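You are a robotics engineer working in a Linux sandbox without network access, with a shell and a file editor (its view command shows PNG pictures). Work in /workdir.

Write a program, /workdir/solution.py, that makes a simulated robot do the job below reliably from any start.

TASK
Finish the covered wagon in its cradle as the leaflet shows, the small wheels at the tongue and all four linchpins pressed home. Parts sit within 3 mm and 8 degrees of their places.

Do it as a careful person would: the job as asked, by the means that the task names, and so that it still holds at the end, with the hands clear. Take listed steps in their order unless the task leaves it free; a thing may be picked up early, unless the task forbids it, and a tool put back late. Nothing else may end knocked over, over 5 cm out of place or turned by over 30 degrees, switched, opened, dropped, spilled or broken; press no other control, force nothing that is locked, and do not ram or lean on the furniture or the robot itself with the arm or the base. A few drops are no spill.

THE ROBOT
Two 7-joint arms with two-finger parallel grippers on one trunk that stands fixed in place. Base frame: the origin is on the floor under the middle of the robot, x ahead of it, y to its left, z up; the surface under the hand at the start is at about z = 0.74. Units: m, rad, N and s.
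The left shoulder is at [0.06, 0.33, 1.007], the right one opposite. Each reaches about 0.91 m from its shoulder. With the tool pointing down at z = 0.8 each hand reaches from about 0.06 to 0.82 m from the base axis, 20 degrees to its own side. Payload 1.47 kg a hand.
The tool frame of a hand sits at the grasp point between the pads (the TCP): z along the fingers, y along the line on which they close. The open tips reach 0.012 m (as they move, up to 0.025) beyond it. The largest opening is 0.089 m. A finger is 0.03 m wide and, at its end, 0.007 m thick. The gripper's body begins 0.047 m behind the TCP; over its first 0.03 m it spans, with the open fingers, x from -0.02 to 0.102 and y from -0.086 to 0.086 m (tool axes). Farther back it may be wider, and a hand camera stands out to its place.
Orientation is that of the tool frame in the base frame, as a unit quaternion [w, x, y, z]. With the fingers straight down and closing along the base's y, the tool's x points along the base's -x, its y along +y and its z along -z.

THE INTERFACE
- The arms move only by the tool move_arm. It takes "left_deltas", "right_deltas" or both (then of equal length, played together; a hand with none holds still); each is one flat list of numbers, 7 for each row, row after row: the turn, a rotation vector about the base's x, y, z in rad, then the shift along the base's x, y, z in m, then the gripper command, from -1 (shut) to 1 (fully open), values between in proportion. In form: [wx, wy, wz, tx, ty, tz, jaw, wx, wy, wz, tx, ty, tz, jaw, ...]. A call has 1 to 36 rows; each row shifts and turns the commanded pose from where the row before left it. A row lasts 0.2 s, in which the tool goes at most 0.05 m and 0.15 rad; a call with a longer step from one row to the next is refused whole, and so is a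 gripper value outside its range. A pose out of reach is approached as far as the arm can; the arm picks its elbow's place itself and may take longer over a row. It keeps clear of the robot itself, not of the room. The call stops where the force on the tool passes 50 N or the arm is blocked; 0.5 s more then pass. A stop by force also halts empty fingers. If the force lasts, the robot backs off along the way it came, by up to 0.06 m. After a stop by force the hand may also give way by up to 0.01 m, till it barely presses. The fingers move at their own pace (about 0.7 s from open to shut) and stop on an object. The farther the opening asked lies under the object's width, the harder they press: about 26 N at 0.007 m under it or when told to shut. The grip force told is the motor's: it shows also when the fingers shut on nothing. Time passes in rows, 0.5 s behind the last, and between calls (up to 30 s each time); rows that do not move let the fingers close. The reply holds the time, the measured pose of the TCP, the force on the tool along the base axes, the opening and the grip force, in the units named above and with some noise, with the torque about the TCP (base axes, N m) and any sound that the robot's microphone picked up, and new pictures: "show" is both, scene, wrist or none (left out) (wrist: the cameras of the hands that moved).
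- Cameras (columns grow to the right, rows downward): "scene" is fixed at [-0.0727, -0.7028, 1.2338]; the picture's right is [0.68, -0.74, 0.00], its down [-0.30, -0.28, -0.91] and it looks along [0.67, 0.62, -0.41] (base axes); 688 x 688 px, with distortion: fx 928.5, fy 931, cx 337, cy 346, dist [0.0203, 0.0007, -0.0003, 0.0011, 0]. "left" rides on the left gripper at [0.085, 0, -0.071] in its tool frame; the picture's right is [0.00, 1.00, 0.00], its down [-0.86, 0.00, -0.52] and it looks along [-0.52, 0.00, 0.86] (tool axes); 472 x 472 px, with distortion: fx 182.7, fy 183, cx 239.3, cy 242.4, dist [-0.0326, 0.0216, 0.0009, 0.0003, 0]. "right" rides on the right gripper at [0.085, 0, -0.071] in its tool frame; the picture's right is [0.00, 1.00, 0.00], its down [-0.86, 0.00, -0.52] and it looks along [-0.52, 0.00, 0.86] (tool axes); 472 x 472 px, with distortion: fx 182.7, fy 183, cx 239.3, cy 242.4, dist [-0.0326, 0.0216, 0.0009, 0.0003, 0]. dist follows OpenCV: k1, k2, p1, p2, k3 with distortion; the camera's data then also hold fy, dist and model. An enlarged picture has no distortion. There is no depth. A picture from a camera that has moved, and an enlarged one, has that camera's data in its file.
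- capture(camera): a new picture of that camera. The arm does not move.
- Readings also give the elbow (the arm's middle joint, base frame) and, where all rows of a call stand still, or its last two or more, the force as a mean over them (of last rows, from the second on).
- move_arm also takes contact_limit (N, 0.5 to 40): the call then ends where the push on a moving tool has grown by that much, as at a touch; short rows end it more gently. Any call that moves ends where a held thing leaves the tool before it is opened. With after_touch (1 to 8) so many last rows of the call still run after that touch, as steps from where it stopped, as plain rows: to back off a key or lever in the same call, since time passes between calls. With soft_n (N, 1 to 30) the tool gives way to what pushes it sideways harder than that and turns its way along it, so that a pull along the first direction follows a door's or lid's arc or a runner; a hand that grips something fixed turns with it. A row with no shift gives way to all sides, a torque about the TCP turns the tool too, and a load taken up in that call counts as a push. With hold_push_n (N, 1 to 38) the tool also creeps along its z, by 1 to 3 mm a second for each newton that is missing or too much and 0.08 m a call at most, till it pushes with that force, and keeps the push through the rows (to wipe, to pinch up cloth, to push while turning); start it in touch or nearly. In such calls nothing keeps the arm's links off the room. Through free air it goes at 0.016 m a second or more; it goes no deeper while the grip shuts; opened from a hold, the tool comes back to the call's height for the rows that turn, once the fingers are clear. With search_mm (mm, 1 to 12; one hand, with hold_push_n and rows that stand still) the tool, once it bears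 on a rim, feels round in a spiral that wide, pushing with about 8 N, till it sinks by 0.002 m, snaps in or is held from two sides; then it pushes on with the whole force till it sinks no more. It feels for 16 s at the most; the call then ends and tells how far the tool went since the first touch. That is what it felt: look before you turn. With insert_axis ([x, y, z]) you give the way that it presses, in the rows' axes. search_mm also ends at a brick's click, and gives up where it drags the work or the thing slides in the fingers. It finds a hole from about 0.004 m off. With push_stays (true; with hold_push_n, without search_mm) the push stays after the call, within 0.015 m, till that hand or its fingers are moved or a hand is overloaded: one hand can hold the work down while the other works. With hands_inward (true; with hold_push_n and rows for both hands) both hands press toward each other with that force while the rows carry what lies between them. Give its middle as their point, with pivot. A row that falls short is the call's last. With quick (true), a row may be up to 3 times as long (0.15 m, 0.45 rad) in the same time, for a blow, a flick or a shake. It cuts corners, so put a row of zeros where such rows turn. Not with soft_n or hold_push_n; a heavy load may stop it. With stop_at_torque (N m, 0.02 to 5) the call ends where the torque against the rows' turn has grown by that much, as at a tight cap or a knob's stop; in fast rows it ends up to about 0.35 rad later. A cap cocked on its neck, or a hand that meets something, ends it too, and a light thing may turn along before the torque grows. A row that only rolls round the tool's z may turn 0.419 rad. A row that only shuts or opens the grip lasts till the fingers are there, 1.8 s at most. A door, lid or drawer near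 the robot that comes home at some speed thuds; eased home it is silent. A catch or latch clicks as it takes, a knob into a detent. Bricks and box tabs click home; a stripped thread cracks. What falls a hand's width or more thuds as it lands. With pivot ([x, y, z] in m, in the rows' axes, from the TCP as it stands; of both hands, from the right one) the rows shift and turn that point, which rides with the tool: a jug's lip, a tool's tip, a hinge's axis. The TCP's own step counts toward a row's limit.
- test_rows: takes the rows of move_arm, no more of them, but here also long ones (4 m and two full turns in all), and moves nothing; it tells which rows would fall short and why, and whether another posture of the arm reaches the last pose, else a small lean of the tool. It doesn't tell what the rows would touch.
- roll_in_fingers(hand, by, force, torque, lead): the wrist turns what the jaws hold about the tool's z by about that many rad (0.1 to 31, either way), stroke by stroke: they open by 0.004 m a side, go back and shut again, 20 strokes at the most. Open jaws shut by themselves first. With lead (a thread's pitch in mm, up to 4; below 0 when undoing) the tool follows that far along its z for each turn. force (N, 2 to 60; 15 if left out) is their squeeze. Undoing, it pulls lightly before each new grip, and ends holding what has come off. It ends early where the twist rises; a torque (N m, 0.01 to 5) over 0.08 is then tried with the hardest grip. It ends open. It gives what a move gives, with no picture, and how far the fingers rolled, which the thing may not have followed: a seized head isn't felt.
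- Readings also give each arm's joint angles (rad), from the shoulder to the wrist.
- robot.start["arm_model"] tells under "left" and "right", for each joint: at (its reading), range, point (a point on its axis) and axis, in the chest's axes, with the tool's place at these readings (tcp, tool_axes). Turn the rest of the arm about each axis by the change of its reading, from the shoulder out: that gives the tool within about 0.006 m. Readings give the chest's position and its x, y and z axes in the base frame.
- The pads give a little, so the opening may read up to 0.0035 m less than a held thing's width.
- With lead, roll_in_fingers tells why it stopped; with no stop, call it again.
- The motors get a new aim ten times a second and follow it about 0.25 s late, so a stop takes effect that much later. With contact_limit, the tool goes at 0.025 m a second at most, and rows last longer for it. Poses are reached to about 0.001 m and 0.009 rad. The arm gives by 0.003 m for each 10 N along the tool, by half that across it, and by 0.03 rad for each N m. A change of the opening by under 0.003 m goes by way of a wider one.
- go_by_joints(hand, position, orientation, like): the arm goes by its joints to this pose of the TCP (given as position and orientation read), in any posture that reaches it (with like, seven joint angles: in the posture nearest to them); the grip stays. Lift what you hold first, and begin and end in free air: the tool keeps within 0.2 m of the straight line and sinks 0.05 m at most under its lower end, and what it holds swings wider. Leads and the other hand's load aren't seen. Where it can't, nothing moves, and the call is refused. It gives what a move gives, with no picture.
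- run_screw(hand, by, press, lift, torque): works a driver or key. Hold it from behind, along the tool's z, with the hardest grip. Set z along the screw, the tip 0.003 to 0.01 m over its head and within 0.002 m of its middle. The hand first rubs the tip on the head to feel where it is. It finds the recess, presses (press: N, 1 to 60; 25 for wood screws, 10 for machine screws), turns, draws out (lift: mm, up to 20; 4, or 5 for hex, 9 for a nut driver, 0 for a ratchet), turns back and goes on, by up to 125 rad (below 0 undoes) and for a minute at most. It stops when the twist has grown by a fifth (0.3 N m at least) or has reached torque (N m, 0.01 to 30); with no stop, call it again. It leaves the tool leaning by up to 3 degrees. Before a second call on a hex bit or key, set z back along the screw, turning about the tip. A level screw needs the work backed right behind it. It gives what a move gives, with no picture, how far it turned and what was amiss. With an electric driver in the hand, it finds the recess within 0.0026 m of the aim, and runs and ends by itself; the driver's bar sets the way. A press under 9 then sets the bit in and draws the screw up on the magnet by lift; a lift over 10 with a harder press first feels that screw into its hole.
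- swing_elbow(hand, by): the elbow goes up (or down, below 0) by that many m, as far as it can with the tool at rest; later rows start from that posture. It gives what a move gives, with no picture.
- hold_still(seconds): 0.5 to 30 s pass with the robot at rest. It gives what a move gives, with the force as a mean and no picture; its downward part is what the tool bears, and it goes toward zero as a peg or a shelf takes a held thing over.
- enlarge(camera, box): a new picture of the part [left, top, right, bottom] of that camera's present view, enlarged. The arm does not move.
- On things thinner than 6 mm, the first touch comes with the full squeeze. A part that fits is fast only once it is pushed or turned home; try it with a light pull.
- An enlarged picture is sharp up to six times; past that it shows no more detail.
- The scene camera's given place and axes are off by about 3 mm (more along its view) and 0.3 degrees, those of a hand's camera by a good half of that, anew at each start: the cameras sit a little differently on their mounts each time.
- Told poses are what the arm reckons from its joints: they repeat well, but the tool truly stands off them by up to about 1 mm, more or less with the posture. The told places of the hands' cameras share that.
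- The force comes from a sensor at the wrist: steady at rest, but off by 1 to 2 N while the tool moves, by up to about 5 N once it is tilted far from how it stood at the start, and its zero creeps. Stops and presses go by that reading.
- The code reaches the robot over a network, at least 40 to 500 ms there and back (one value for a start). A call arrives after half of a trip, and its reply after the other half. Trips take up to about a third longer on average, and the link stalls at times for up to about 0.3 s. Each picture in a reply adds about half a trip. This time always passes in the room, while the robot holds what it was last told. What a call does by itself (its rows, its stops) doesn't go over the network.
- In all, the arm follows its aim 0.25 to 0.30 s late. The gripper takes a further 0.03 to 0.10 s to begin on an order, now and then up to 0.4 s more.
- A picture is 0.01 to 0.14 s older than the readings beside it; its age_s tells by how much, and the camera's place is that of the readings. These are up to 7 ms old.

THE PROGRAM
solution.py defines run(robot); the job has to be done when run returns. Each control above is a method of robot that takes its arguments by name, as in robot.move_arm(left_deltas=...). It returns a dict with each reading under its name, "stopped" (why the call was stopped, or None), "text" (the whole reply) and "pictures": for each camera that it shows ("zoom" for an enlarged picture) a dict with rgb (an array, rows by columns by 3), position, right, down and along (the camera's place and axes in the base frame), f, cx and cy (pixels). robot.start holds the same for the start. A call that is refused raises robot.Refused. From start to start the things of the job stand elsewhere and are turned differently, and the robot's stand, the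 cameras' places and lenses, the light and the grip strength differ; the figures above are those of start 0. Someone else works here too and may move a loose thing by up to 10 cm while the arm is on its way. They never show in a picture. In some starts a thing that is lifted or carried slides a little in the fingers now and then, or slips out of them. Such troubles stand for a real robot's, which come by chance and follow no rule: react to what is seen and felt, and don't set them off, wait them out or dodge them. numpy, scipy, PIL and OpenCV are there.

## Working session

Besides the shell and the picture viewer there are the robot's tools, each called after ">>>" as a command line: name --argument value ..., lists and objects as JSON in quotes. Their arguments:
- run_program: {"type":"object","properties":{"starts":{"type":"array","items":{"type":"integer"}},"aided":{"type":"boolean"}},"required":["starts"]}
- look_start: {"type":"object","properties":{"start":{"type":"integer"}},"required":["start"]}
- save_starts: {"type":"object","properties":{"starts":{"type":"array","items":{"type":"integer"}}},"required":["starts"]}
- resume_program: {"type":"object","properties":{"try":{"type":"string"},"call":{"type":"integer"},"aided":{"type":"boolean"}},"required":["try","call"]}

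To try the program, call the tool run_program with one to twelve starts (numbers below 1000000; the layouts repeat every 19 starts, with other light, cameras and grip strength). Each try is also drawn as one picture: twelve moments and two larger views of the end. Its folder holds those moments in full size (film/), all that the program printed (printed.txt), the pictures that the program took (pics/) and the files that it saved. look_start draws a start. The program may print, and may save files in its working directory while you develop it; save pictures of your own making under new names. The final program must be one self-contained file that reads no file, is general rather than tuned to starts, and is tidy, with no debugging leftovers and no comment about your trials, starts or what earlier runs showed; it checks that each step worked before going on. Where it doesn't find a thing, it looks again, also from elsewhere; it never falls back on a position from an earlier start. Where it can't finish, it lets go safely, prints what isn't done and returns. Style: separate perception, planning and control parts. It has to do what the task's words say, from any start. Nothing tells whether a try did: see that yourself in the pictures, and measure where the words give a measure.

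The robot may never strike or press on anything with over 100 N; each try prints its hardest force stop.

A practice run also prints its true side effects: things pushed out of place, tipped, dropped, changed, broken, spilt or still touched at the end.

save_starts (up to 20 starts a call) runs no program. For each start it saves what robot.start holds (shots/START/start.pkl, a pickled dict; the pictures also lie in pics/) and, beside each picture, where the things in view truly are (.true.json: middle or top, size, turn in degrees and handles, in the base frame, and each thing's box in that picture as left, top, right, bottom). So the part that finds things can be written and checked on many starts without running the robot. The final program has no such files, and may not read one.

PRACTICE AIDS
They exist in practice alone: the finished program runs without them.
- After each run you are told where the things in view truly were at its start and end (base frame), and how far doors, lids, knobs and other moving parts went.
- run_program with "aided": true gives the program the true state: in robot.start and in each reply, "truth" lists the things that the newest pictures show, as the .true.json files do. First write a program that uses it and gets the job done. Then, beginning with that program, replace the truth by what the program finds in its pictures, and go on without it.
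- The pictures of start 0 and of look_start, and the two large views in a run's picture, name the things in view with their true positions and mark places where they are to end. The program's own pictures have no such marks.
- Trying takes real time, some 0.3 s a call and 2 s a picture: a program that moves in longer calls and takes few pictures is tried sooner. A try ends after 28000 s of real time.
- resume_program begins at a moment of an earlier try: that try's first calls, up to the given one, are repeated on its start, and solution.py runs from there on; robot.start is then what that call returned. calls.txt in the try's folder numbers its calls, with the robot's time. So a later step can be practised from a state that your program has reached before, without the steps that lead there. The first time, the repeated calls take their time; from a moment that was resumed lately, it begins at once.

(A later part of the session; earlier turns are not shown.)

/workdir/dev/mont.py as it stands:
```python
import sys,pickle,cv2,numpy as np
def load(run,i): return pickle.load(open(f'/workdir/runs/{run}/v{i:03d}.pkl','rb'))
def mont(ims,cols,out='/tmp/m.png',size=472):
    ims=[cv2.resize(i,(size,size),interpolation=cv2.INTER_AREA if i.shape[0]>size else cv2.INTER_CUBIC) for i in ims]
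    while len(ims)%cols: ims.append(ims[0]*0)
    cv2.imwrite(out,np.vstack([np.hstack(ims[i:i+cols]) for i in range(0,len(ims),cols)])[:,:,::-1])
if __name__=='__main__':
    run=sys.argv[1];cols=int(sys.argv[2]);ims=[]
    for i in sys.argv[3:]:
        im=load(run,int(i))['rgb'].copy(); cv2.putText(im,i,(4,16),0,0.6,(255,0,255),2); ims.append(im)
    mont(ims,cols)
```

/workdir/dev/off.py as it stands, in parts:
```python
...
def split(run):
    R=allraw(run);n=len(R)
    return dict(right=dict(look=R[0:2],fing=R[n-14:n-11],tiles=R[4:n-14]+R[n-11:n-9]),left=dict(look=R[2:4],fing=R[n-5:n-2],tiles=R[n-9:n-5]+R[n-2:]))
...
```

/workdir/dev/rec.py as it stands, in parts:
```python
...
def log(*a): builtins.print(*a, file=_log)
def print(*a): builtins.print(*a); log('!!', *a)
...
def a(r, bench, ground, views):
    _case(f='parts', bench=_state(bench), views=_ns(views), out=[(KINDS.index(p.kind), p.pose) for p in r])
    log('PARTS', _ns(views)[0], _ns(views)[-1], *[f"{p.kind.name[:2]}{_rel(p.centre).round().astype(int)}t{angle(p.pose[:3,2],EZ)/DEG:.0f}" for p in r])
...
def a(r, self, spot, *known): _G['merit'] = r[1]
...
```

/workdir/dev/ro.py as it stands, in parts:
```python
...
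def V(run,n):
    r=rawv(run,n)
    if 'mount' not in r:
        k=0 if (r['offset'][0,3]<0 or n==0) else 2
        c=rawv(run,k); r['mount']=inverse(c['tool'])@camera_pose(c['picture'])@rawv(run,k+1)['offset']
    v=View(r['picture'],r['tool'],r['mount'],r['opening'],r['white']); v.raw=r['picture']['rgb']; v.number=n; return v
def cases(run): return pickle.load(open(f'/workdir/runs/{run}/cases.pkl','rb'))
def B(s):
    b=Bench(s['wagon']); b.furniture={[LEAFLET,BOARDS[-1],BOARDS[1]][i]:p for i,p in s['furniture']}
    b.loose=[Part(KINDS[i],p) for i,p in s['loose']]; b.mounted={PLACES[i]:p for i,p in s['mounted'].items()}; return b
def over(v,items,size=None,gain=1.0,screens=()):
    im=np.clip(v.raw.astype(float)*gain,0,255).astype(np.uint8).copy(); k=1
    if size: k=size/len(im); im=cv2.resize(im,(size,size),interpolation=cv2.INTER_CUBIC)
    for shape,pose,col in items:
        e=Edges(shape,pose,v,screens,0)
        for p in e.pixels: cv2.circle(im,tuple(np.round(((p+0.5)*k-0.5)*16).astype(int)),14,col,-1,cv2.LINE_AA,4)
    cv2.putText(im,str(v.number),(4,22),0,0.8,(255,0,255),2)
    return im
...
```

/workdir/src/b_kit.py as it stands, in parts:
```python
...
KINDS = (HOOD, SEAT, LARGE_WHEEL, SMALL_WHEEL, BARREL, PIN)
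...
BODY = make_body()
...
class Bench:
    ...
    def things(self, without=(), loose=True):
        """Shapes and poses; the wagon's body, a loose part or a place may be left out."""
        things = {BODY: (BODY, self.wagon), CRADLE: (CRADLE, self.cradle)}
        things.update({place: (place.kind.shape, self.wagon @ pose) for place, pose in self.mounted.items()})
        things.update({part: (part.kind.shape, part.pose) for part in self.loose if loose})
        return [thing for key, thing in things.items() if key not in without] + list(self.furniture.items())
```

View /tmp/m.png

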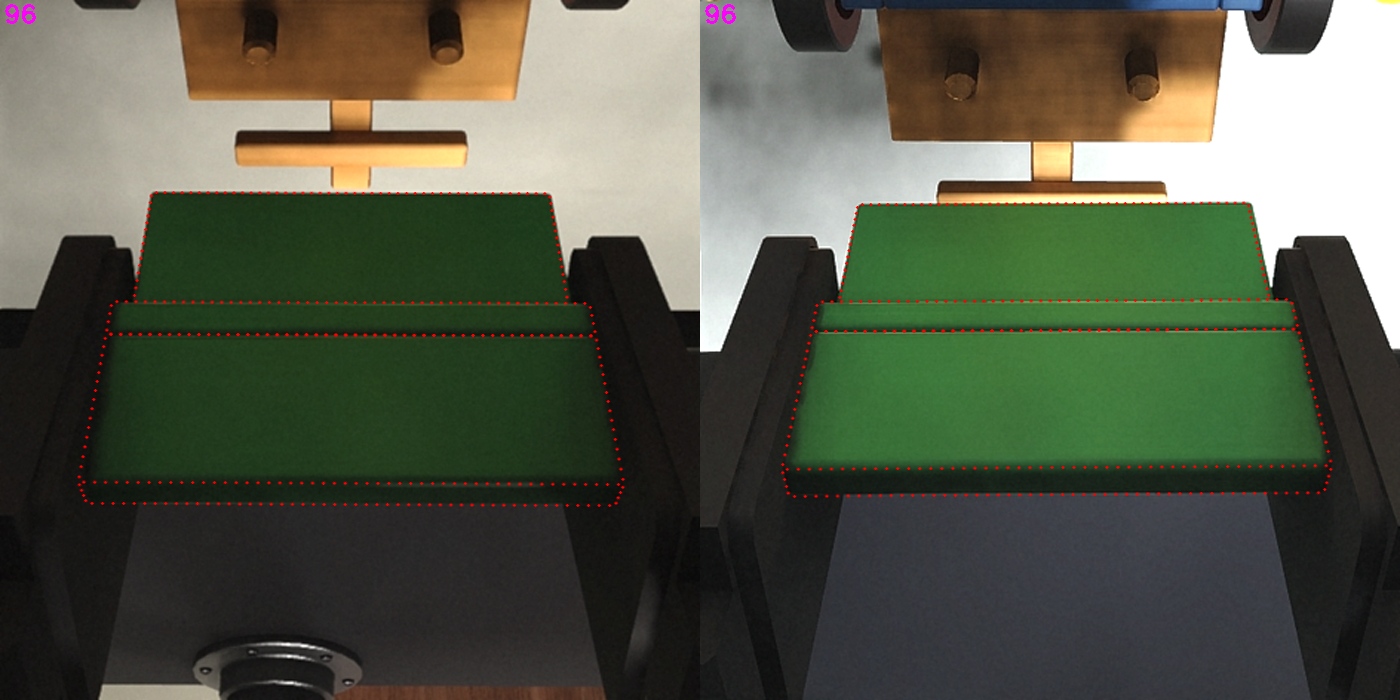

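```bash
cd /workdir/dev; export OMP_NUM_THREADS=1 OPENBLAS_NUM_THREADS=1; python3 - <<'E'
from ro import *
import re
for f in sorted(glob.glob('/workdir/runs/01[3-9]*/log.txt')):
    L=open(f).read().split('\nhood [')
    if len(L)>1:
        prev=re.findall(r'body \[[^\]]*\] s(\S+) L(\d+) \[([^\]]*)\]',L[-2])[-1:];cur=re.findall(r'body \[[^\]]*\] s(\S+) L(\d+) \[([^\]]*)\]',L[-1])
        print(f.split('/')[-2][4:],' | '.join(f"s{a[2:]} L{b} x{c.split()[0]}" for a,b,c in (prev+cur)[:3]+cur[-1:]),re.findall(r'True (lean\S+)',L[-1]))
ims=[]
for run,vv in (('019_start102',[[146],[146,148]]),):
  for c in cases(run):
    if c['f']=='body' and c['views'] in vv:
        b=B(c['bench']);v=V(run,c['views'][-1]);sc=b.things(without=[BODY])+[(KINDS[i].shape,p) for i,p in c['screens']]
        ims.append(over(v,[(BODY,c['out'],(255,0,0))],600,1.0,sc))
mont(ims,2,size=600)
E
```

```text
start19 s62 L893 x1.2 | s39 L435 x1.4 | s31 L501 x1.5 | s38 L3136 x0.6 ['lean-15']
start31 s58 L760 x-0.9 | s58 L533 x-1.8 | s41 L825 x-1.6 | s38 L3325 x-1.5 ['lean1']
start32 s69 L630 x0.8 | s58 L521 x1.1 | s41 L841 x1.9 | s38 L3213 x1.2 ['lean-1']
start22 s51 L28 x-1.0 | s46 L35 x-1.0 | s42 L196 x-0.5 | s47 L3273 x-0.8 ['lean45']
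start26 s59 L762 x-1.1 | s64 L283 x-3.4 | s40 L431 x-3.5 | s48 L3012 x-1.4 ['lean12']
start25 s64 L642 x1.0 | s65 L552 x0.2 | s55 L908 x0.1 | s47 L3347 x0.4 ['lean-0']
start27 s48 L471 x1.5 | s46 L353 x1.5 | s57 L146 x1.2 | s48 L3017 x0.4 ['lean-29']
start42 s43 L597 x1.8 | s43 L703 x1.3 | s35 L1067 x1.2 | s35 L3206 x1.4 ['lean-15']
start10 s58 L906 x0.5 | s51 L547 x-0.3 | s46 L838 x-0.4 | s36 L3358 x0.2 ['lean-0']
start17 s65 L896 x0.5 | s20 L5360 x-0.4 | s21 L5428 x-0.5 | s21 L5440 x-0.2 []
start1 s47 L5510 x0.1 | s51 L434 x0.2 | s37 L485 x0.3 | s43 L3227 x-0.1 ['lean-15']
start16 s52 L460 x-0.3 | s62 L556 x1.2 | s52 L826 x1.3 | s44 L3189 x1.3 ['lean1']
start14 s56 L889 x-0.5 | s59 L536 x-1.0 | s43 L835 x-1.1 | s42 L3315 x-0.8 ['lean0']
start15 s62 L625 x-1.0 | s62 L543 x-0.2 | s52 L827 x-0.3 | s41 L3355 x-0.0 ['lean-0']
start18 s60 L849 x0.5 | s52 L512 x0.0 | s53 L823 x0.0 | s33 L3353 x0.4 ['lean-0']
start2 s62 L575 x-0.7 | s57 L462 x-0.5 | s51 L674 x-0.4 | s44 L3342 x0.2 ['lean7']
start100 s57 L5404 x0.6 | s47 L491 x0.2 | s31 L526 x0.4 | s45 L3110 x0.4 ['lean-7']
start101 s64 L626 x-1.1 | s62 L545 x-1.3 | s51 L826 x-1.3 | s41 L3124 x-0.6 ['lean-0']
start102 s59 L707 x-0.1 | s58 L204 x-2.8 | s37 L407 x-2.8 | s40 L2912 x-0.8 ['lean13']
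start103 s60 L708 x-3.8 | s55 L472 x-2.0 | s48 L671 x-2.2 | s41 L3048 x-1.9 ['lean8']
start106 s59 L541 x-0.8 | s56 L542 x-0.4 | s45 L839 x-0.4 | s41 L3184 x0.0 ['lean-0']
start107 s58 L751 x-1.7 | s58 L540 x-2.3 | s54 L814 x-2.2 | s39 L3238 x-2.4 ['lean1']
start108 s68 L627 x0.4 | s62 L551 x0.8 | s54 L817 x0.7 | s46 L3326 x0.9 ['lean-0']
start109 s57 L885 x-1.3 | s55 L542 x-1.9 | s46 L908 x-1.9 | s38 L3122 x-1.2 ['lean-0']
```

View /tmp/m.png

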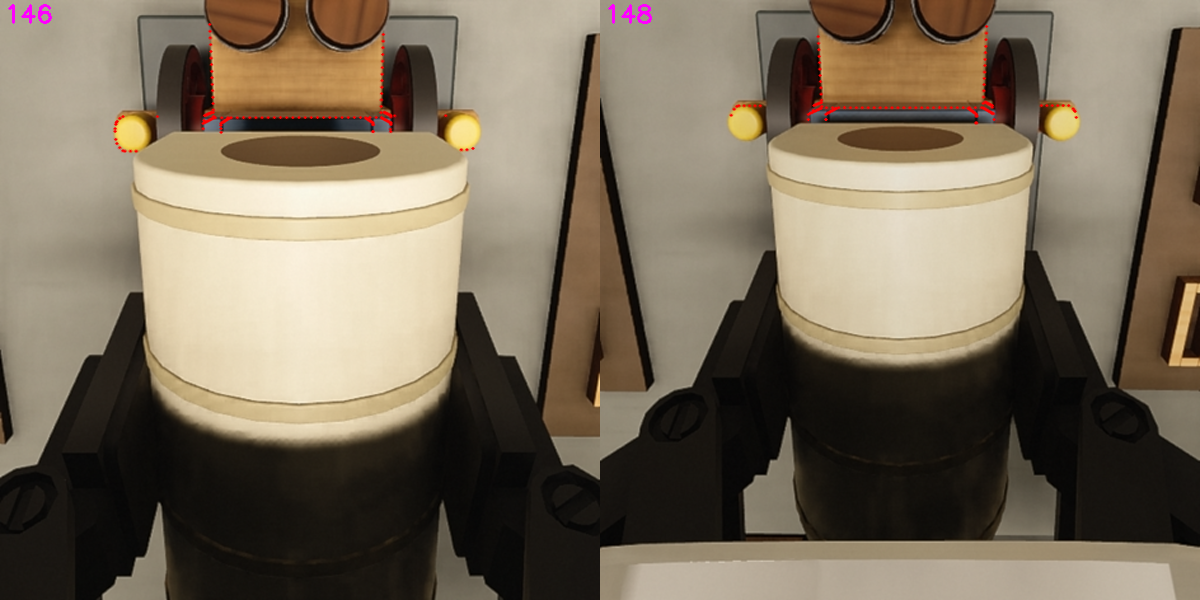

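```bash
cd /workdir; wc -l src/*.py; ls dev; cat dev/build.sh; cat dev/rec.py
```

```text
   190 src/a_geometry.py
   314 src/b_kit.py
   515 src/c_perception.py
   519 src/d_planning.py
   638 src/e_control.py
  2176 total
C0.pkl
build.sh
dims.py
drop.py
e1.py
e2.py
e3.py
e4.py
e5.py
g_over.py
kin0.py
lg.sh
m_finger.py
m_finger2.py
m_parts.py
m_wagon.py
meas.py
mont.py
off.py
plan1.py
rec.py
ro.py
s1.py
show.py
sub.py
t1.py
t_again.py
t_bias.py
t_board.py
t_body.py
t_cal.py
t_case.py
t_col.py
t_cov.py
t_dbg.py
t_drift.py
t_fall.py
t_fing.py
t_hole.py
t_hood.py
t_hood2.py
t_keep.py
t_lev.py
t_mem.py
t_miss.py
t_odd.py
t_paint.py
t_parts.py
t_plan.py
t_push2.py
t_push7.py
t_ref.py
t_scen.py
t_surv.py
t_tour.py
t_wag.py
tmp_a.py
topview.py
tri.py
tune.py
xlib.py
#!/bin/bash
cd /workdir
cat src/*.py "$@" > solution.py
python3 -m py_compile solution.py


# ---- development only: records every view and logs the steps ----
import pickle, time, inspect, traceback, builtins
np.set_printoptions(precision=1, suppress=True, linewidth=200, floatmode='fixed')
_log = open('log.txt', 'w', buffering=1); _t0 = time.time(); _G = dict(n=0, calls=0, truth={})
def log(*a): builtins.print(*a, file=_log)
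def print(*a): builtins.print(*a); log('!!', *a)
def _d6(a, b, c=np.zeros(3), R=np.eye(3)):
    return str(R.T @ (apply(a, c) - apply(b, c)) * 1000) + str(R.T @ rotation_between(b, a) / DEG)
def _desc(T): return f"lean{angle(-T[:3,2],EZ)/DEG*np.sign(T[2,0]+1e-9):.0f} cant{np.arcsin(T[2,1])/DEG:.0f} cam{np.arctan2(T[1,0],T[0,0])/DEG:.0f}"
_view_init = View.__init__
def _recording(self, picture, tool, mount, opening, white):
    self.number = _G['n']; _G['n'] += 1
    pickle.dump(dict(picture=picture, mount=mount, tool=tool, opening=opening, white=white, by=[f.function for f in inspect.stack(0)[2:6]]), open(f"v{self.number:03d}.pkl", "wb"))
    _view_init(self, picture, tool, mount, opening, white)
View.__init__ = _recording
def _state(b):
    return dict(wagon=b.wagon, furniture=[([LEAFLET, BOARDS[-1], BOARDS[1]].index(s), p) for s, p in b.furniture.items()], loose=[(KINDS.index(p.kind), p.pose) for p in b.loose], mounted={PLACES.index(k): v for k, v in b.mounted.items()})
def _wrap(name, after, owner=None):
    f = getattr(owner, name) if owner else globals()[name]
    def g(*a, **k):
        r = f(*a, **k); after(r, *a, **k); return r
    setattr(owner, name, g) if owner else globals().__setitem__(name, g)
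_cases = []
def _case(**k): _cases.append(k); pickle.dump(_cases, open('cases.pkl', 'wb'))
def _ns(views): return [v.number for v in views]
def _rel(p): return (p - _G['bench'].cradle[:3, 3]) * 1000
def a(r, bench, ground, views):
    _case(f='parts', bench=_state(bench), views=_ns(views), out=[(KINDS.index(p.kind), p.pose) for p in r])
    log('PARTS', _ns(views)[0], _ns(views)[-1], *[f"{p.kind.name[:2]}{_rel(p.centre).round().astype(int)}t{angle(p.pose[:3,2],EZ)/DEG:.0f}" for p in r])
_wrap('find_parts', a)
def a(r, self, spot, *known): _G['merit'] = r[1]
_wrap('examine', a, PartSearch)
def a(r, part, bench, ground, views):
    _case(f='again', bench=_state(bench), part=bench.loose.index(part), views=_ns(views), out=r)
    log('  again', _ns(views), f"m{_G['merit']:.2f}", None if r is None else _d6(r, part.pose, part.kind.shape.middle) + f' low{(part.kind.lowest(r)-TABLE)*1e3:.1f} tw{part.kind.twist(r,part.pose)/DEG:.0f}')
_wrap('find_again', a)
def a(r, bench, views, screens=()):
    _case(f='body', bench=_state(bench), views=_ns(views), screens=[([k.shape for k in KINDS].index(s), p) for s, p in screens], out=r.pose)
    log('  body', _ns(views), f's{r.support:.2f} L{r.length*1e3:.0f}', _d6(r.pose, _G['C'], 0.06 * EZ), f"#{_G['calls']}")
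_wrap('find_body', a)
def a(r, bench, kind, held, view):
    T = view.gripper[1]; _case(f='held', bench=_state(bench), kind=KINDS.index(kind), held=held, views=[view.number], out=r.pose)
    log('  held', view.number, f's{r.support:.2f} L{r.length*1e3:.0f}', _d6(r.pose, T @ held, kind.shape.middle, T[:3, :3]))
_wrap('find_held', a)
def a(r, kind, pose, views, screens): _G['paint'] = r
_wrap('paint_share', a)
def a(r, bench, place, views):
    _case(f='mounted', bench=_state(bench), place=PLACES.index(place), views=_ns(views), out=r and r.pose)
    if r: log('  mounted', place.name, _ns(views)[0], f"s{r.support:.2f} p{_G['paint']:.2f} L{r.length*1e3:.0f}", _d6(r.pose, bench.wagon @ place.pose, place.kind.shape.middle))
    elif place in bench.mounted: log('  MISSING', place.name, _ns(views), _G.get('paint'))
_wrap('find_mounted', a)
def a(r, view): log('calib', view.number, f's{r[1]:.2f}', _d6(inverse(view.camera) @ view.gripper[1] @ r[0], np.eye(4)))
_wrap('camera_mount', a)
def a(r, self, hands, bench): _G['bench'] = bench; _G['C'] = bench.cradle; log('cradle', bench.cradle[:3, 3] * 1000)
_wrap('__init__', a, Pilot)
def a(m, self, place):
    log(f"{place.name} [call {_G['calls']}, {time.time()-_t0:.0f}s] {m.hand.name} c{m.cost:.1f} short{m.short*1e3:.0f} {'PERCH ' if m.perch is not None else ''}{_desc(m.pick)} held", apply(m.grasp.held[0], m.part.kind.shape.middle) * 1000, 'at', _rel(m.part.centre))
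_wrap('choose', a, Assembler)
_follow = Hand.follow
def follow(self, *poses, **k):
    try: _follow(self, *poses, **k)
    finally:
        f = inspect.currentframe().f_back
        if f.f_code.co_name in ('feed', 'push_home') and 'left' in f.f_locals and 'step' not in k:
            L = f.f_locals; F = self.force - L['zero']; p = -F @ L['way']
            _log.write(f" {(L['goal']-self.pose)[:3,3]@L['way']*1e3:.1f}:{p:.1f}/{np.linalg.norm(F+p*L['way']):.1f}" + (f"a{np.linalg.norm(L['astray'])*1e3:.1f}" if L.get('depth', 1) < 0.002 else '') + ('SNAP' if self.snapped else ''))
        elif self.snapped: log('  snap in', f.f_code.co_name)
Hand.follow = follow
def a(r, self, hand, place, goal, way, short): log('', r, _desc(goal), 'off', (hand.pose - goal)[:3, 3] * 1000)
_wrap('feed', a, Assembler)
_run = run
def run(robot):
    class Counting:
        def __getattr__(s, n):
            v = getattr(robot, n)
            if n in ('start', 'Refused'): return v
            def g(**k):
                _G['calls'] += 1; t = time.time()
                try: r = v(**k)
                except robot.Refused as e:
                    log('  REFUSED', _G['calls'], n, str(e)[:150], np.round(k.get('like', 0), 2).tolist(), np.round(_G.get('j', {}).get(k.get('hand'), 0), 2).tolist()); raise
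                if 'left_joint angles' in r: _G['j'] = {h: r[h + '_joint angles'] for h in ('left', 'right')}
                T = _G.setdefault('T', {}).setdefault(n, [0, 0, 0]); T[0] += 1; T[1] += time.time() - t
                if 'time_s' in r: T[2] += r['time_s'] - _G.get('sim', 0); _G['sim'] = r['time_s']
                
                if r.get('stopped'): log('  STOP', _G['calls'], n, r['stopped'])
                for line in r['text'].split('\n'):
                    if 'heard' in line and 'snap' not in line: log('  ', _G['calls'], line)
                return r
            return g
    try: _run(Counting())
    except BaseException: log(traceback.format_exc()); builtins.print(traceback.format_exc()[-400:])
    log('END', _G['calls'], round(time.time() - _t0), 'cpu', round(time.process_time()), 'MB', __import__('resource').getrusage(0).ru_maxrss // 1024, {k: np.round(v).tolist() for k, v in _G['T'].items()})
```

```bash
cd /workdir; cat src/a_geometry.py src/b_kit.py
```

```text
"""Assembles the covered wagon in its cradle, in the order of the leaflet.

The file has five parts: geometry, the model of the kit, perception, planning and control.
Lengths are in metres; the drawings of the kit are in millimetres.
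"""
import collections
import functools
import itertools

import cv2
import numpy as np
from scipy.ndimage import gaussian_filter
from scipy.spatial import ConvexHull
from scipy.spatial.transform import Rotation

MM = 0.001
DEG = np.pi / 180
EX, EY, EZ = np.eye(3)


# ======================================================================================
# Geometry
# ======================================================================================

def unit(v):
    v = np.asarray(v, float)
    return v / np.maximum(np.linalg.norm(v, axis=-1, keepdims=True), 1e-12)


def frame(rotation=None, position=(0, 0, 0)):
    pose = np.eye(4)
    if rotation is not None:
        pose[:3, :3] = rotation
    pose[:3, 3] = position
    return pose


def shift(vector):
    return frame(None, vector)


def turn(rotation_vector):
    return frame(Rotation.from_rotvec(rotation_vector).as_matrix())


def turn_about(point, rotation_vector):
    return shift(point) @ turn(rotation_vector) @ shift(-np.asarray(point))


def inverse(pose):
    return np.linalg.inv(pose)


def apply(pose, points):
    """The points moved by a pose, or by each of a stack of poses."""
    if pose.ndim > 2:
        return points @ pose[..., :3, :3].swapaxes(-1, -2) + pose[..., None, :3, 3]
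    return np.asarray(points) @ pose[:3, :3].T + pose[:3, 3]


def rotation_between(a, b):
    """Rotation vector, in base axes, that takes pose a to pose b."""
    return Rotation.from_matrix(b[:3, :3] @ a[:3, :3].T).as_rotvec()


def blend(a, b, part):
    """The pose that lies this part of the way from pose a to pose b."""
    return shift(part * (b - a)[:3, 3]) @ turn_about(a[:3, 3], part * rotation_between(a, b)) @ a


def swing(a, b):
    """Shortest rotation vector that takes direction a to direction b."""
    axis = np.cross(a, b)
    return unit(axis) * np.arctan2(np.linalg.norm(axis), np.dot(a, b))


def angle(a, b):
    return float(np.arccos(np.clip(unit(a) @ unit(b), -1, 1)))


def distance(a, b):
    return float(np.linalg.norm(np.subtract(a, b)))


def box(x, y, z):
    """Corners of a block, from its ranges in millimetres."""
    return np.array(list(itertools.product(x, y, z)), float) * MM


def lathe(profile, axis=2, at=(0, 0, 0), sides=32):
    """Corners of a turned piece, from (radius, height) pairs in millimetres."""
    a = np.arange(sides) * 2 * np.pi / sides
    rings = [np.c_[r * np.cos(a), r * np.sin(a), np.full(sides, h)] for r, h in profile]
    return (np.roll(np.vstack(rings), axis - 2, axis=1) + at) * MM


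def ring(radius, at, normal, squeeze=1.0, sides=32):
    """A round line on a flat face: the rim of a hole or a change of colour."""
    normal = np.asarray(normal, float)
    points = lathe([(radius, 0)], int(np.argmax(np.abs(normal))), sides=sides) * [squeeze, 1, 1]
    return np.vstack([points, points[:1]]) + np.multiply(at, MM), np.tile(normal, (sides + 1, 1))


def cloud(solids, spacing):
    """Points all over the surface of convex solids, their corners among them."""
    points = []
    for corners in solids:
        for triangle in corners[ConvexHull(corners).simplices]:
            count = int(np.linalg.norm(triangle - triangle[[1, 2, 0]], axis=1).max() / spacing * 2) + 1
            weights = [(i, j, count - i - j) for i in range(count + 1) for j in range(count + 1 - i)]
            points.append(np.array(weights) @ triangle / count)
    points = np.vstack(points)
    points = points[np.argsort(-np.abs(points - points.mean(0)).sum(1))]
    kept = np.unique(np.floor(points / spacing), axis=0, return_index=True)[1]
    return np.vstack([points[kept], *solids])


class Shape:
    """Convex solids and lines on them, sampled along every edge that a camera could see.

    Blanks are solids that only hide things. Of a dark shape only the outline shows.
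    """

    def __init__(self, solids, lines=(), blanks=(), spacing=0.001, dark=False):
        self.solids, self.spacing, self.dark = list(solids) + list(blanks), spacing, dark
        self.corners = np.vstack(self.solids)
        self.planes = []
        edges = []
        for index, corners in enumerate(self.solids):
            hull = ConvexHull(corners)
            self.planes.append(np.unique(hull.equations.round(7), axis=0))
            if index < len(solids):
                edges += self._hull_edges(hull)
        for points, normals in lines:
            edges += [(points[k], points[k + 1], normals[k], normals[k], True) for k in range(len(points) - 1)]
        start, end, face_a, face_b, sharp = (np.array(column) for column in zip(*edges))
        length = np.linalg.norm(end - start, axis=1)
        count = np.maximum(1, np.round(length / spacing)).astype(int)
        edge = np.repeat(np.arange(len(count)), count)
        part = np.concatenate([(np.arange(n) + 0.5) / n for n in count])[:, None]
        self.points = start[edge] * (1 - part) + end[edge] * part
        self.tangents = unit(end - start)[edge]
        self.face_a, self.face_b, self.sharp = face_a[edge], face_b[edge], sharp[edge]
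        self.weights = (length / count / spacing)[edge]
        self.bounds = [(c.mean(0), np.linalg.norm(c - c.mean(0), axis=1).max()) for c in self.solids]
        self.middle = (self.corners.min(0) + self.corners.max(0)) / 2
        self.radius = np.linalg.norm(self.corners - self.middle, axis=1).max()

    @staticmethod
    def _hull_edges(hull):
        normals = hull.equations[:, :3]
        edges = []
        for face, (corners, others) in enumerate(zip(hull.simplices, hull.neighbors)):
            for k, other in enumerate(others):
                cosine = normals[face] @ normals[other]
                if other > face and cosine < 1 - 1e-7:
                    a, b = hull.points[np.delete(corners, k)]
                    edges.append((a, b, normals[face], normals[other], cosine < np.cos(50 * DEG)))
        return edges

    def hides(self, points, eye, slack=0.0003):
        """Which of the points lie behind or in this shape as seen from the eye (all in its frame)."""
        hidden = np.zeros(len(points), bool)
        rays = eye - points
        squares = np.maximum((rays ** 2).sum(1), 1e-12)
        for planes, (centre, radius) in zip(self.planes, self.bounds):
            along = np.clip(((centre - points) * rays).sum(1) / squares, 0, 1)
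            near = ~hidden & (((points + along[:, None] * rays - centre) ** 2).sum(1) < radius ** 2)
            if near.any():
                height = points[near] @ planes[:, :3].T + planes[:, 3] + slack
                rate = rays[near] @ planes[:, :3].T
                crossing = -height / np.where(np.abs(rate) < 1e-12, 1e-12, rate)
                enter = np.where(rate < 0, crossing, 0).max(1).clip(0)
                leave = np.where(rate >= 0, crossing, 1).min(1).clip(None, 1)
                hidden[near] = enter < leave
        return hidden

    def edges_seen(self, eye):
        """Indices of the edge samples that show from the eye, given in the shape's frame."""
        view = unit(eye - self.points)
        a, b = (self.face_a * view).sum(1), (self.face_b * view).sum(1)
        chosen = np.flatnonzero(((a > 0) != (b > 0)) | (self.sharp & (np.minimum(a, b) > 0.12)))
        chosen = chosen[~self.hides(self.points[chosen], eye, 0.0001)]
        if self.dark:
            chosen = chosen[~self.hides(self.points[chosen], 2 * self.points[chosen] - eye, 0.00002)]
        return chosen

    def gap(self, points):
        """A lower bound of each point's distance from the shape, negative inside it."""
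        return np.min([(points @ p[:, :3].T + p[:, 3]).max(-1) for p in self.planes], axis=0)


# ======================================================================================
# The kit, the bench and the gripper
# ======================================================================================

TABLE = 0.74
BOARD_THICKNESS = 0.009
BENCH = ((-0.24, 0.55), (-0.575, 0.575))   # x and y from the cradle; a wall or a machine may adjoin
WIDEST = 0.0889
MIRROR = np.array([1, -1, 1])


class Kind:
    """A sort of loose part.

    painted: points just inside it that show its paint from any side.
    steady, shaky: the directions of the part that may point up as it lies; it is only set down steady.
    grips: closing axis, width, and the points of the part that the pads should cover.
    twins: the turns that leave it looking the same.
    """

    def __init__(self, name, shape, paint, painted, steady, shaky, grips, twins):
        self.name, self.shape, self.paint, self.painted = name, shape, paint, painted
        self.steady, self.rests, self.grips = steady, steady + shaky, grips
        self.twins, self.is_round = np.array(twins), len(twins) > 2
        self.points = cloud(shape.solids, 0.003)

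    def resting(self, up, spot, heading=0.0):
        """Pose in which the part lies on a level spot, its middle over it."""
        tip_over = turn(swing(up, EZ) if up[2] > -1 else np.pi * EX)
        pose = turn(heading * EZ) @ tip_over @ shift(-self.shape.middle)
        return shift(spot - EZ * self.lowest(pose)) @ pose

    def twist(self, a, b):
        """The angle by which two poses of the part look turned against each other."""
        traces = np.einsum("ij,nji->n", b[:3, :3].T @ a[:3, :3], self.twins[:, :3, :3])
        return float(np.arccos(np.clip((traces.max() - 1) / 2, -1, 1)))

    def attitudes(self):
        """The poses in which it can lie with its middle at the origin, turned in small steps."""
        poses = []
        for up, heading in itertools.product(self.rests, np.arange(0, 360, 15) * DEG):
            pose = self.resting(up, np.zeros(3), heading)
            if all(self.twist(pose, other) > 9 * DEG for other in poses):
                poses.append(shift(-self.centre(pose)) @ pose)
        return np.array(poses)

    def levelled(self, pose, tolerance):
        """The pose set straight about the part's middle, if it is that near to a way of lying."""
        across = np.cross(EZ, pose[:3, 2])
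        if self.is_round and np.linalg.norm(across) > 0.5:
            pose = pose @ turn(EZ * np.arctan2(across @ pose[:3, 1], across @ pose[:3, 0]))
        ups = np.array([pose[:3, :3] @ twin[:3, :3] @ up for twin in self.twins for up in self.rests])
        up = ups[ups[:, 2].argmax()]
        return turn_about(self.centre(pose), swing(up, EZ)) @ pose if angle(up, EZ) < tolerance else pose

    def lowest(self, pose):
        return apply(pose, self.shape.corners)[:, 2].min()

    def centre(self, pose):
        return apply(pose, self.shape.middle)


def line_between(a, b):
    return np.linspace(a, b, 9) * MM


SPINS = [turn(k * 15 * DEG * EZ) for k in range(24)]


def make_wheel(name, radius):
    rings = ((6.4, 7), (radius - 5.5, 3.8), (radius - 1, 3.8))
    shape = Shape([lathe([(radius, -3.8), (radius, 3.8)], sides=48), lathe([(11, -7), (11, 7)])],
                  [ring(r, (0, 0, k * z), (0, 0, k)) for k in (-1, 1) for r, z in rings])
    grips = [(EX, 2 * radius * MM, line_between((0, 0, -4), (0, 0, 4)))]
    painted = lathe([(r, k * z) for r, z in ((radius - 7, 3), (9, 6)) for k in (-1, 1)], sides=16)
    return Kind(name, shape, "red", painted, [EZ], [EY], grips, SPINS + [spin @ turn(np.pi * EX) for spin in SPINS])


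def make_pin():
    shape = Shape([lathe([(6, 14), (6, 25.2), (5.5, 26.5), (4.2, 27)]),
                   lathe([(1, 0), (1.9, 1.5), (1.9, 14)], sides=16)], spacing=0.0005)
    grips = [(EX, 0.012, line_between((0, 0, 17.5), (0, 0, 25))), (EX, 0.0038, line_between((0, 0, 2), (0, 0, 9))),
             (EZ, 0.027, lathe([(2, 13.5)], sides=8))]
    painted = lathe([(5, 15), (5, 20), (4.5, 26), (0.5, 8)], sides=10)
    return Kind("linchpin", shape, "yellow", painted, [EY], [EZ, -EZ], grips, SPINS)


def make_barrel():
    shape = Shape([lathe([(9.8, 0), (11.15, 7), (11.4, 14), (11.15, 21), (9.8, 28)]),
                   lathe([(11.4, 6), (11.4, 7.6)]), lathe([(11.4, 20.4), (11.4, 22)])],
                  [ring(2.85, (0, 0, 0), -EZ)], spacing=0.0007)
    grips = [(EX, 0.023, line_between((0, 0, z), (0, 0, z + 9))) for z in (13.5, 5.5)]
    grips.append((EZ, 0.028, lathe([(5, 14)], sides=8)))
    painted = lathe([(8.5, 1), (10, 14), (8.5, 27)], sides=12)
    return Kind("barrel", shape, "brown", painted, [EZ, EY], [-EZ], grips, SPINS)


def make_seat():
    shape = Shape([box((-23, 23), (-10.6, 11), (0, 16)), box((-25, 25), (-12.6, 12), (16, 20)),
                   box((-25, 25), (7.6, 12), (20, 36))], [ring(2.85, (x, 0, 0), -EZ) for x in (-14, 14)])
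    ends = (((0, -8, 18), (0, 8, 18)), ((0, -12, 18), (0, -3, 18)), ((0, 10, 24), (0, 10, 35)))
    grips = [(EX, 0.05, line_between(*end)) for end in ends]
    grips += [(EY, 0.0246, line_between((-9, 0, 18), (9, 0, 18))), (EZ, 0.02, line_between((-9, -3, 10), (9, -3, 10)))]
    painted = np.vstack([box(np.linspace(-22, 22, 5), (-9.5, 10), (1, 10)),
                         box(np.linspace(-24, 24, 5), (-11.5, 0, 11), (18,)),
                         box(np.linspace(-24, 24, 5), (10,), (27, 35))])
    on_back, *shaky = unit([(0, -16, 1), (0, 16, 2), (16, 0, 2), (-16, 0, 2), (0, 16, -20.2)])
    return Kind("seat", shape, "green", painted, [EZ, on_back], shaky, grips, [np.eye(4)])


def make_hood():
    a = np.linspace(0, np.pi, 25)
    across, up = np.r_[27, 27 * np.cos(a), -27], np.r_[9, 33 + 27 * np.sin(a), 9]
    normals = np.c_[np.r_[1, np.cos(a), -1], 0 * up, np.r_[0, np.sin(a), 0]]

    def section(y):
        return np.c_[across, np.full(len(up), y), up] * MM

    shape = Shape([np.vstack([section(-46), section(46)]), box((-20.75, 20.75), (-40.5, 40.5), (0, 9))],
                  [ring(17, (0, k * 46, 34), k * EY, 0.8) for k in (-1, 1)]
                  + [(section(k * y), normals) for k in (-1, 1) for y in (12, 15.2, 38.8, 42)], spacing=0.002)
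    grips = [(EX, 0.054, line_between((0, y - 8, 20), (0, y + 8, 30))) for y in (0, -24, 24)]
    grips += [(EZ, 0.06, line_between((0, y - 8, 30), (0, y + 8, 30))) for y in (0, -24, 24)]
    painted = np.vstack([section(y)[::2] for y in np.linspace(-46, 46, 5)]) * 0.94 + 2 * MM * EZ
    return Kind("hood", shape, "cream", painted, [EZ, EY], [EX, -EZ], grips, [np.eye(4), turn(np.pi * EZ)])


SMALL_WHEEL, LARGE_WHEEL = make_wheel("small wheel", 22.9), make_wheel("large wheel", 27.9)
PIN, BARREL, SEAT, HOOD = make_pin(), make_barrel(), make_seat(), make_hood()
KINDS = (HOOD, SEAT, LARGE_WHEEL, SMALL_WHEEL, BARREL, PIN)

# The wagon's frame: on the table under the cradle's middle, x away from the tongue.
AXLES = ((-50, 45), (45, 50))
PIN_HOLE = 53.6
PEGS = ((-63, -14), (-63, 14), (82, -14), (82, 14))


def make_body():
    """Floor, box, tongue, pegs, and the axles with their pin holes."""
    solids = [box((-79.9, 97.7), (-26.9, 26.9), (62, 67.9)),
              box((-39.9, 51.8), (-26.9, -21.8), (67.9, 89.7)), box((-39.9, 51.8), (21.8, 26.9), (67.9, 89.7)),
              box((-39.9, -35), (-21.8, 21.8), (67.9, 89.7)), box((47, 51.8), (-21.8, 21.8), (67.9, 89.7)),
              box((-119.8, -50), (-3.8, 3.8), (47, 51.9)), box((-107.8, -102.2), (-21.8, 21.8), (51.9, 56.8))]
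    solids += [lathe([(2.5, 68), (2.5, 75.4), (1.9, 76)], at=(x, y, 0), sides=16) for x, y in PEGS]
    lines = []
    a = np.arange(17) * np.pi / 8
    dx, dy = 2.2 * np.cos(a), 2.2 * np.sin(a)
    dz = np.sqrt(36 - dx ** 2)
    for x, z in AXLES:
        solids += [lathe([(4.7, -63), (6, -61.7), (6, 61.7), (4.7, 63)], 1, (x, 0, z)),
                   box((x - 7, x + 7), (-31, 31), (z - 6, 62))]
        lines += [(np.c_[x + dx, y + dy, z + dz] * MM, np.c_[dx, 0 * a, dz] / 6) for y in (-PIN_HOLE, PIN_HOLE)]
    return Shape(solids, lines)


def make_board(side):
    """A board with its pin block and its two wheel stands, which lie on the wagon's side of it."""
    solids = [box((-95, 95), (-100, 100), (0, 9)), box((-50, 50), (0, 24), (9, 26)),
              box((-72, -24), (60, 80), (9, 17)), box((16, 68), (60, 80), (9, 17))]
    solids = [corners * [1, -side, 1] for corners in solids]
    return Shape(solids[:2], [ring(2.3, (x, -side * 12, 26), EZ) for x in (-28, 28)], solids[2:], spacing=0.002)


BODY = make_body()
CRADLE = Shape([box((-85, 85), (-65, 65), (0, 10))] + [box((-20, 10), (27.6 * k, 35.4 * k), (10, 82)) for k in (-1, 1)],
               blanks=[box((-38, 38), (-27, 27), (10, 62))], spacing=0.002)
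BOX_RIM = np.vstack([line_between((-37.5, 24.4 * k, 89), (49.4, 24.4 * k, 89)) for k in (-1, 1)]
                    + [line_between((x, -24.4, 89), (x, 24.4, 89)) for x in (-37.5, 49.4)])
BOARD_FACE = box(np.linspace(-93, 93, 13), np.linspace(-98, 98, 13), (9,))
BOARDS = {side: make_board(side) for side in (-1, 1)}
LEAFLET = Shape([np.vstack([box((0, 190), (-210, 210), (0,)), box((140, 144), (-210, 210), (265,))])], spacing=0.005)


class Place:
    """Where a part belongs on the wagon, the direction in which it goes on, and how far.

    shorts: how far from home the part may be let go, to drop or be pushed the rest of the way; the best first.
    keeper: the place of the pin that keeps the part on.
    """

    def __init__(self, name, kind, position, rotation=(0, 0, 0), way=-EZ, stroke=8, shorts=(0, 3.5), keeper=None):
        self.name, self.kind, self.way, self.keeper = name, kind, np.asarray(way), keeper
        self.stroke, self.shorts = stroke * MM, np.multiply(shorts, MM)
        self.pose = shift(np.multiply(position, MM)) @ turn(rotation)

    def before(self, length):
        """The part's pose on the wagon at this distance from home."""
        return shift(-length * self.way) @ self.pose

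    def remaining(self, pose):
        """How far a part in this pose on the wagon still has to go."""
        return float((self.kind.centre(self.pose) - self.kind.centre(pose)) @ self.way)

    def is_home(self, mounted):
        """Whether the part is right on. A wheel must leave room for its pin, and may then slide up to it."""
        tolerance = 0.002 if self.kind is PIN else 0.0025
        if self.keeper:
            tolerance = 0.0032 if self.keeper.is_home(mounted) else 0.0018
        return self in mounted and self.remaining(mounted[self]) <= tolerance

    def bears(self, kind, pose):
        """Whether a part in this pose on the wagon has started onto this place."""
        if kind is not self.kind:
            return False
        astray = distance(kind.centre(pose), kind.centre(self.before(self.remaining(pose))))
        return astray < 0.004 and abs(self.remaining(pose)) < self.stroke - 0.003 and kind.twist(pose, self.pose) < 0.3


def make_places():
    """The places in the leaflet's order: wheels and pins side by side, the barrels, the seat and the hood."""
    places = []
    for side, name in ((-1, "left"), (1, "right")):
        wheels, pins = [], []
        for (x, z), end, wheel in zip(AXLES, ("front", "rear"), (SMALL_WHEEL, LARGE_WHEEL)):
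            pins.append(Place(f"{name} {end} linchpin", PIN, (x, side * PIN_HOLE, z - 8), stroke=14, shorts=(0, 7)))
            wheels.append(Place(f"{name} {end} wheel", wheel, (x, side * 38, z), np.pi / 2 * EX, -side * EY,
                                stroke=32, shorts=(14, 19), keeper=pins[-1]))
        places += wheels + pins
    places += [Place(f"{name} barrel", BARREL, (82, y, 68)) for name, y in (("left", -14), ("right", 14))]
    places.append(Place("seat", SEAT, (-63, 0, 68), -np.pi / 2 * EZ))
    places.append(Place("hood", HOOD, (6, 0, 81), np.pi / 2 * EZ, stroke=9))
    return places


PLACES = make_places()


def fingertip(opening):
    """How far the tips reach beyond the TCP; the fingers swing on parallel links."""
    return np.sqrt(0.055 ** 2 - (opening / 2 - 0.009) ** 2) - 0.03004


def finger_solids(opening):
    """The blades of the fingers, and their thicker ends behind them, in the tool's frame."""
    y, z = opening / 2 / MM, fingertip(opening) / MM
    blade = np.vstack([box((-x, x), (y, y + 6.2), (z - back,)) for x, back in ((16, 38), (16, 4), (15, 1.2), (12, 0))])
    solids = [blade, box((-16, 16), (y + 6, y + 11.7), (z - 38, z - 19))]
    return solids + [corners * MIRROR for corners in solids]


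def hand_solids(opening):
    """The rest of the gripper: knuckles, housing, camera and wrist."""
    y, z = opening / 2 / MM, fingertip(opening) / MM
    knuckle = np.vstack([box((-14, 14), (y + 3, y + 13), (z - 38,)), box((-10, 10), (y, y + 34), (z - 58,)),
                         box((-10, 10), (y, y + 38), (z - 70,)), box((-10, 10), (20, 48), (-98,))])
    housing = np.vstack([box((-20, 20), (-36, 36), (-47,)), box((-26, 30), (-46, 46), (-77,)),
                         lathe([(42, -150)], sides=12)])
    camera = np.vstack([box((70, 102), (-16, 16), (-90, -57)), box((35,), (-6, 6), (-132, -115))])
    return [knuckle, knuckle * MIRROR, housing, camera, box((-58, -30), (-22, 22), (-128, -88)),
            lathe([(45, -150), (45, -240)], sides=12)]


@functools.lru_cache(maxsize=64)
def gripper_shape(opening):
    """The fingers as the hand's camera sees them, past their rounded corners."""
    y, z = opening / 2 / MM, fingertip(opening) / MM
    finger = [box((-14.6, 13.2), (y, y + 1.1), (z - 33, z - 1.4)), box((-17, 17), (y + 1.1, y + 6), (z - 38, z - 4.1))]
    back = box((-16, 16), (y + 6, y + 11.7), (z - 40, z - 20.3))
    return Shape(finger + [corners * MIRROR for corners in finger],
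                 blanks=[back, back * MIRROR] + hand_solids(opening)[:3], dark=True)


def on_table(pose):
    """The nearest pose that stands level on the table."""
    return shift((*pose[:2, 3], TABLE)) @ turn(np.arctan2(pose[1, 0], pose[0, 0]) * EZ)


class Part:
    """A part of the kit, where it was last seen or left, how well it was seen there (0 to 1) and whether from near."""

    def __init__(self, kind, pose, merit=1.0):
        self.kind, self.pose, self.merit, self.examined = kind, pose, merit, False

    @property
    def centre(self):
        return self.kind.centre(self.pose)


class Bench:
    """All that is known to be on the bench.

    Parts on the wagon are kept in the wagon's frame. Phantoms were seen from afar but not from near.
    """

    def __init__(self, wagon):
        self.wagon, self.furniture, self.loose, self.mounted, self.phantoms = wagon, {}, [], {}, []

    def take_stock(self, parts):
        """Notes newly found parts: as mounted if they stand on a free place, else as loose."""
        self.loose = list(parts)
        for part, place in itertools.product(parts, PLACES):
            pose = inverse(self.wagon) @ part.pose
            if part in self.loose and place not in self.mounted and place.bears(part.kind, pose):
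                self.loose.remove(part)
                self.mounted[place] = place.before(max(0, place.remaining(pose)))

    @property
    def cradle(self):
        """The cradle stands level under the body's floor, also when that has tipped."""
        return on_table(self.wagon @ shift(0.062 * EZ))

    def on_wagon(self):
        """The mounted parts, in the base frame."""
        return [Part(place.kind, self.wagon @ pose) for place, pose in self.mounted.items()]

    def things(self, without=(), loose=True):
        """Shapes and poses; the wagon's body, a loose part or a place may be left out."""
        things = {BODY: (BODY, self.wagon), CRADLE: (CRADLE, self.cradle)}
        things.update({place: (place.kind.shape, self.wagon @ pose) for place, pose in self.mounted.items()})
        things.update({part: (part.kind.shape, part.pose) for part in self.loose if loose})
        return [thing for key, thing in things.items() if key not in without] + list(self.furniture.items())
```

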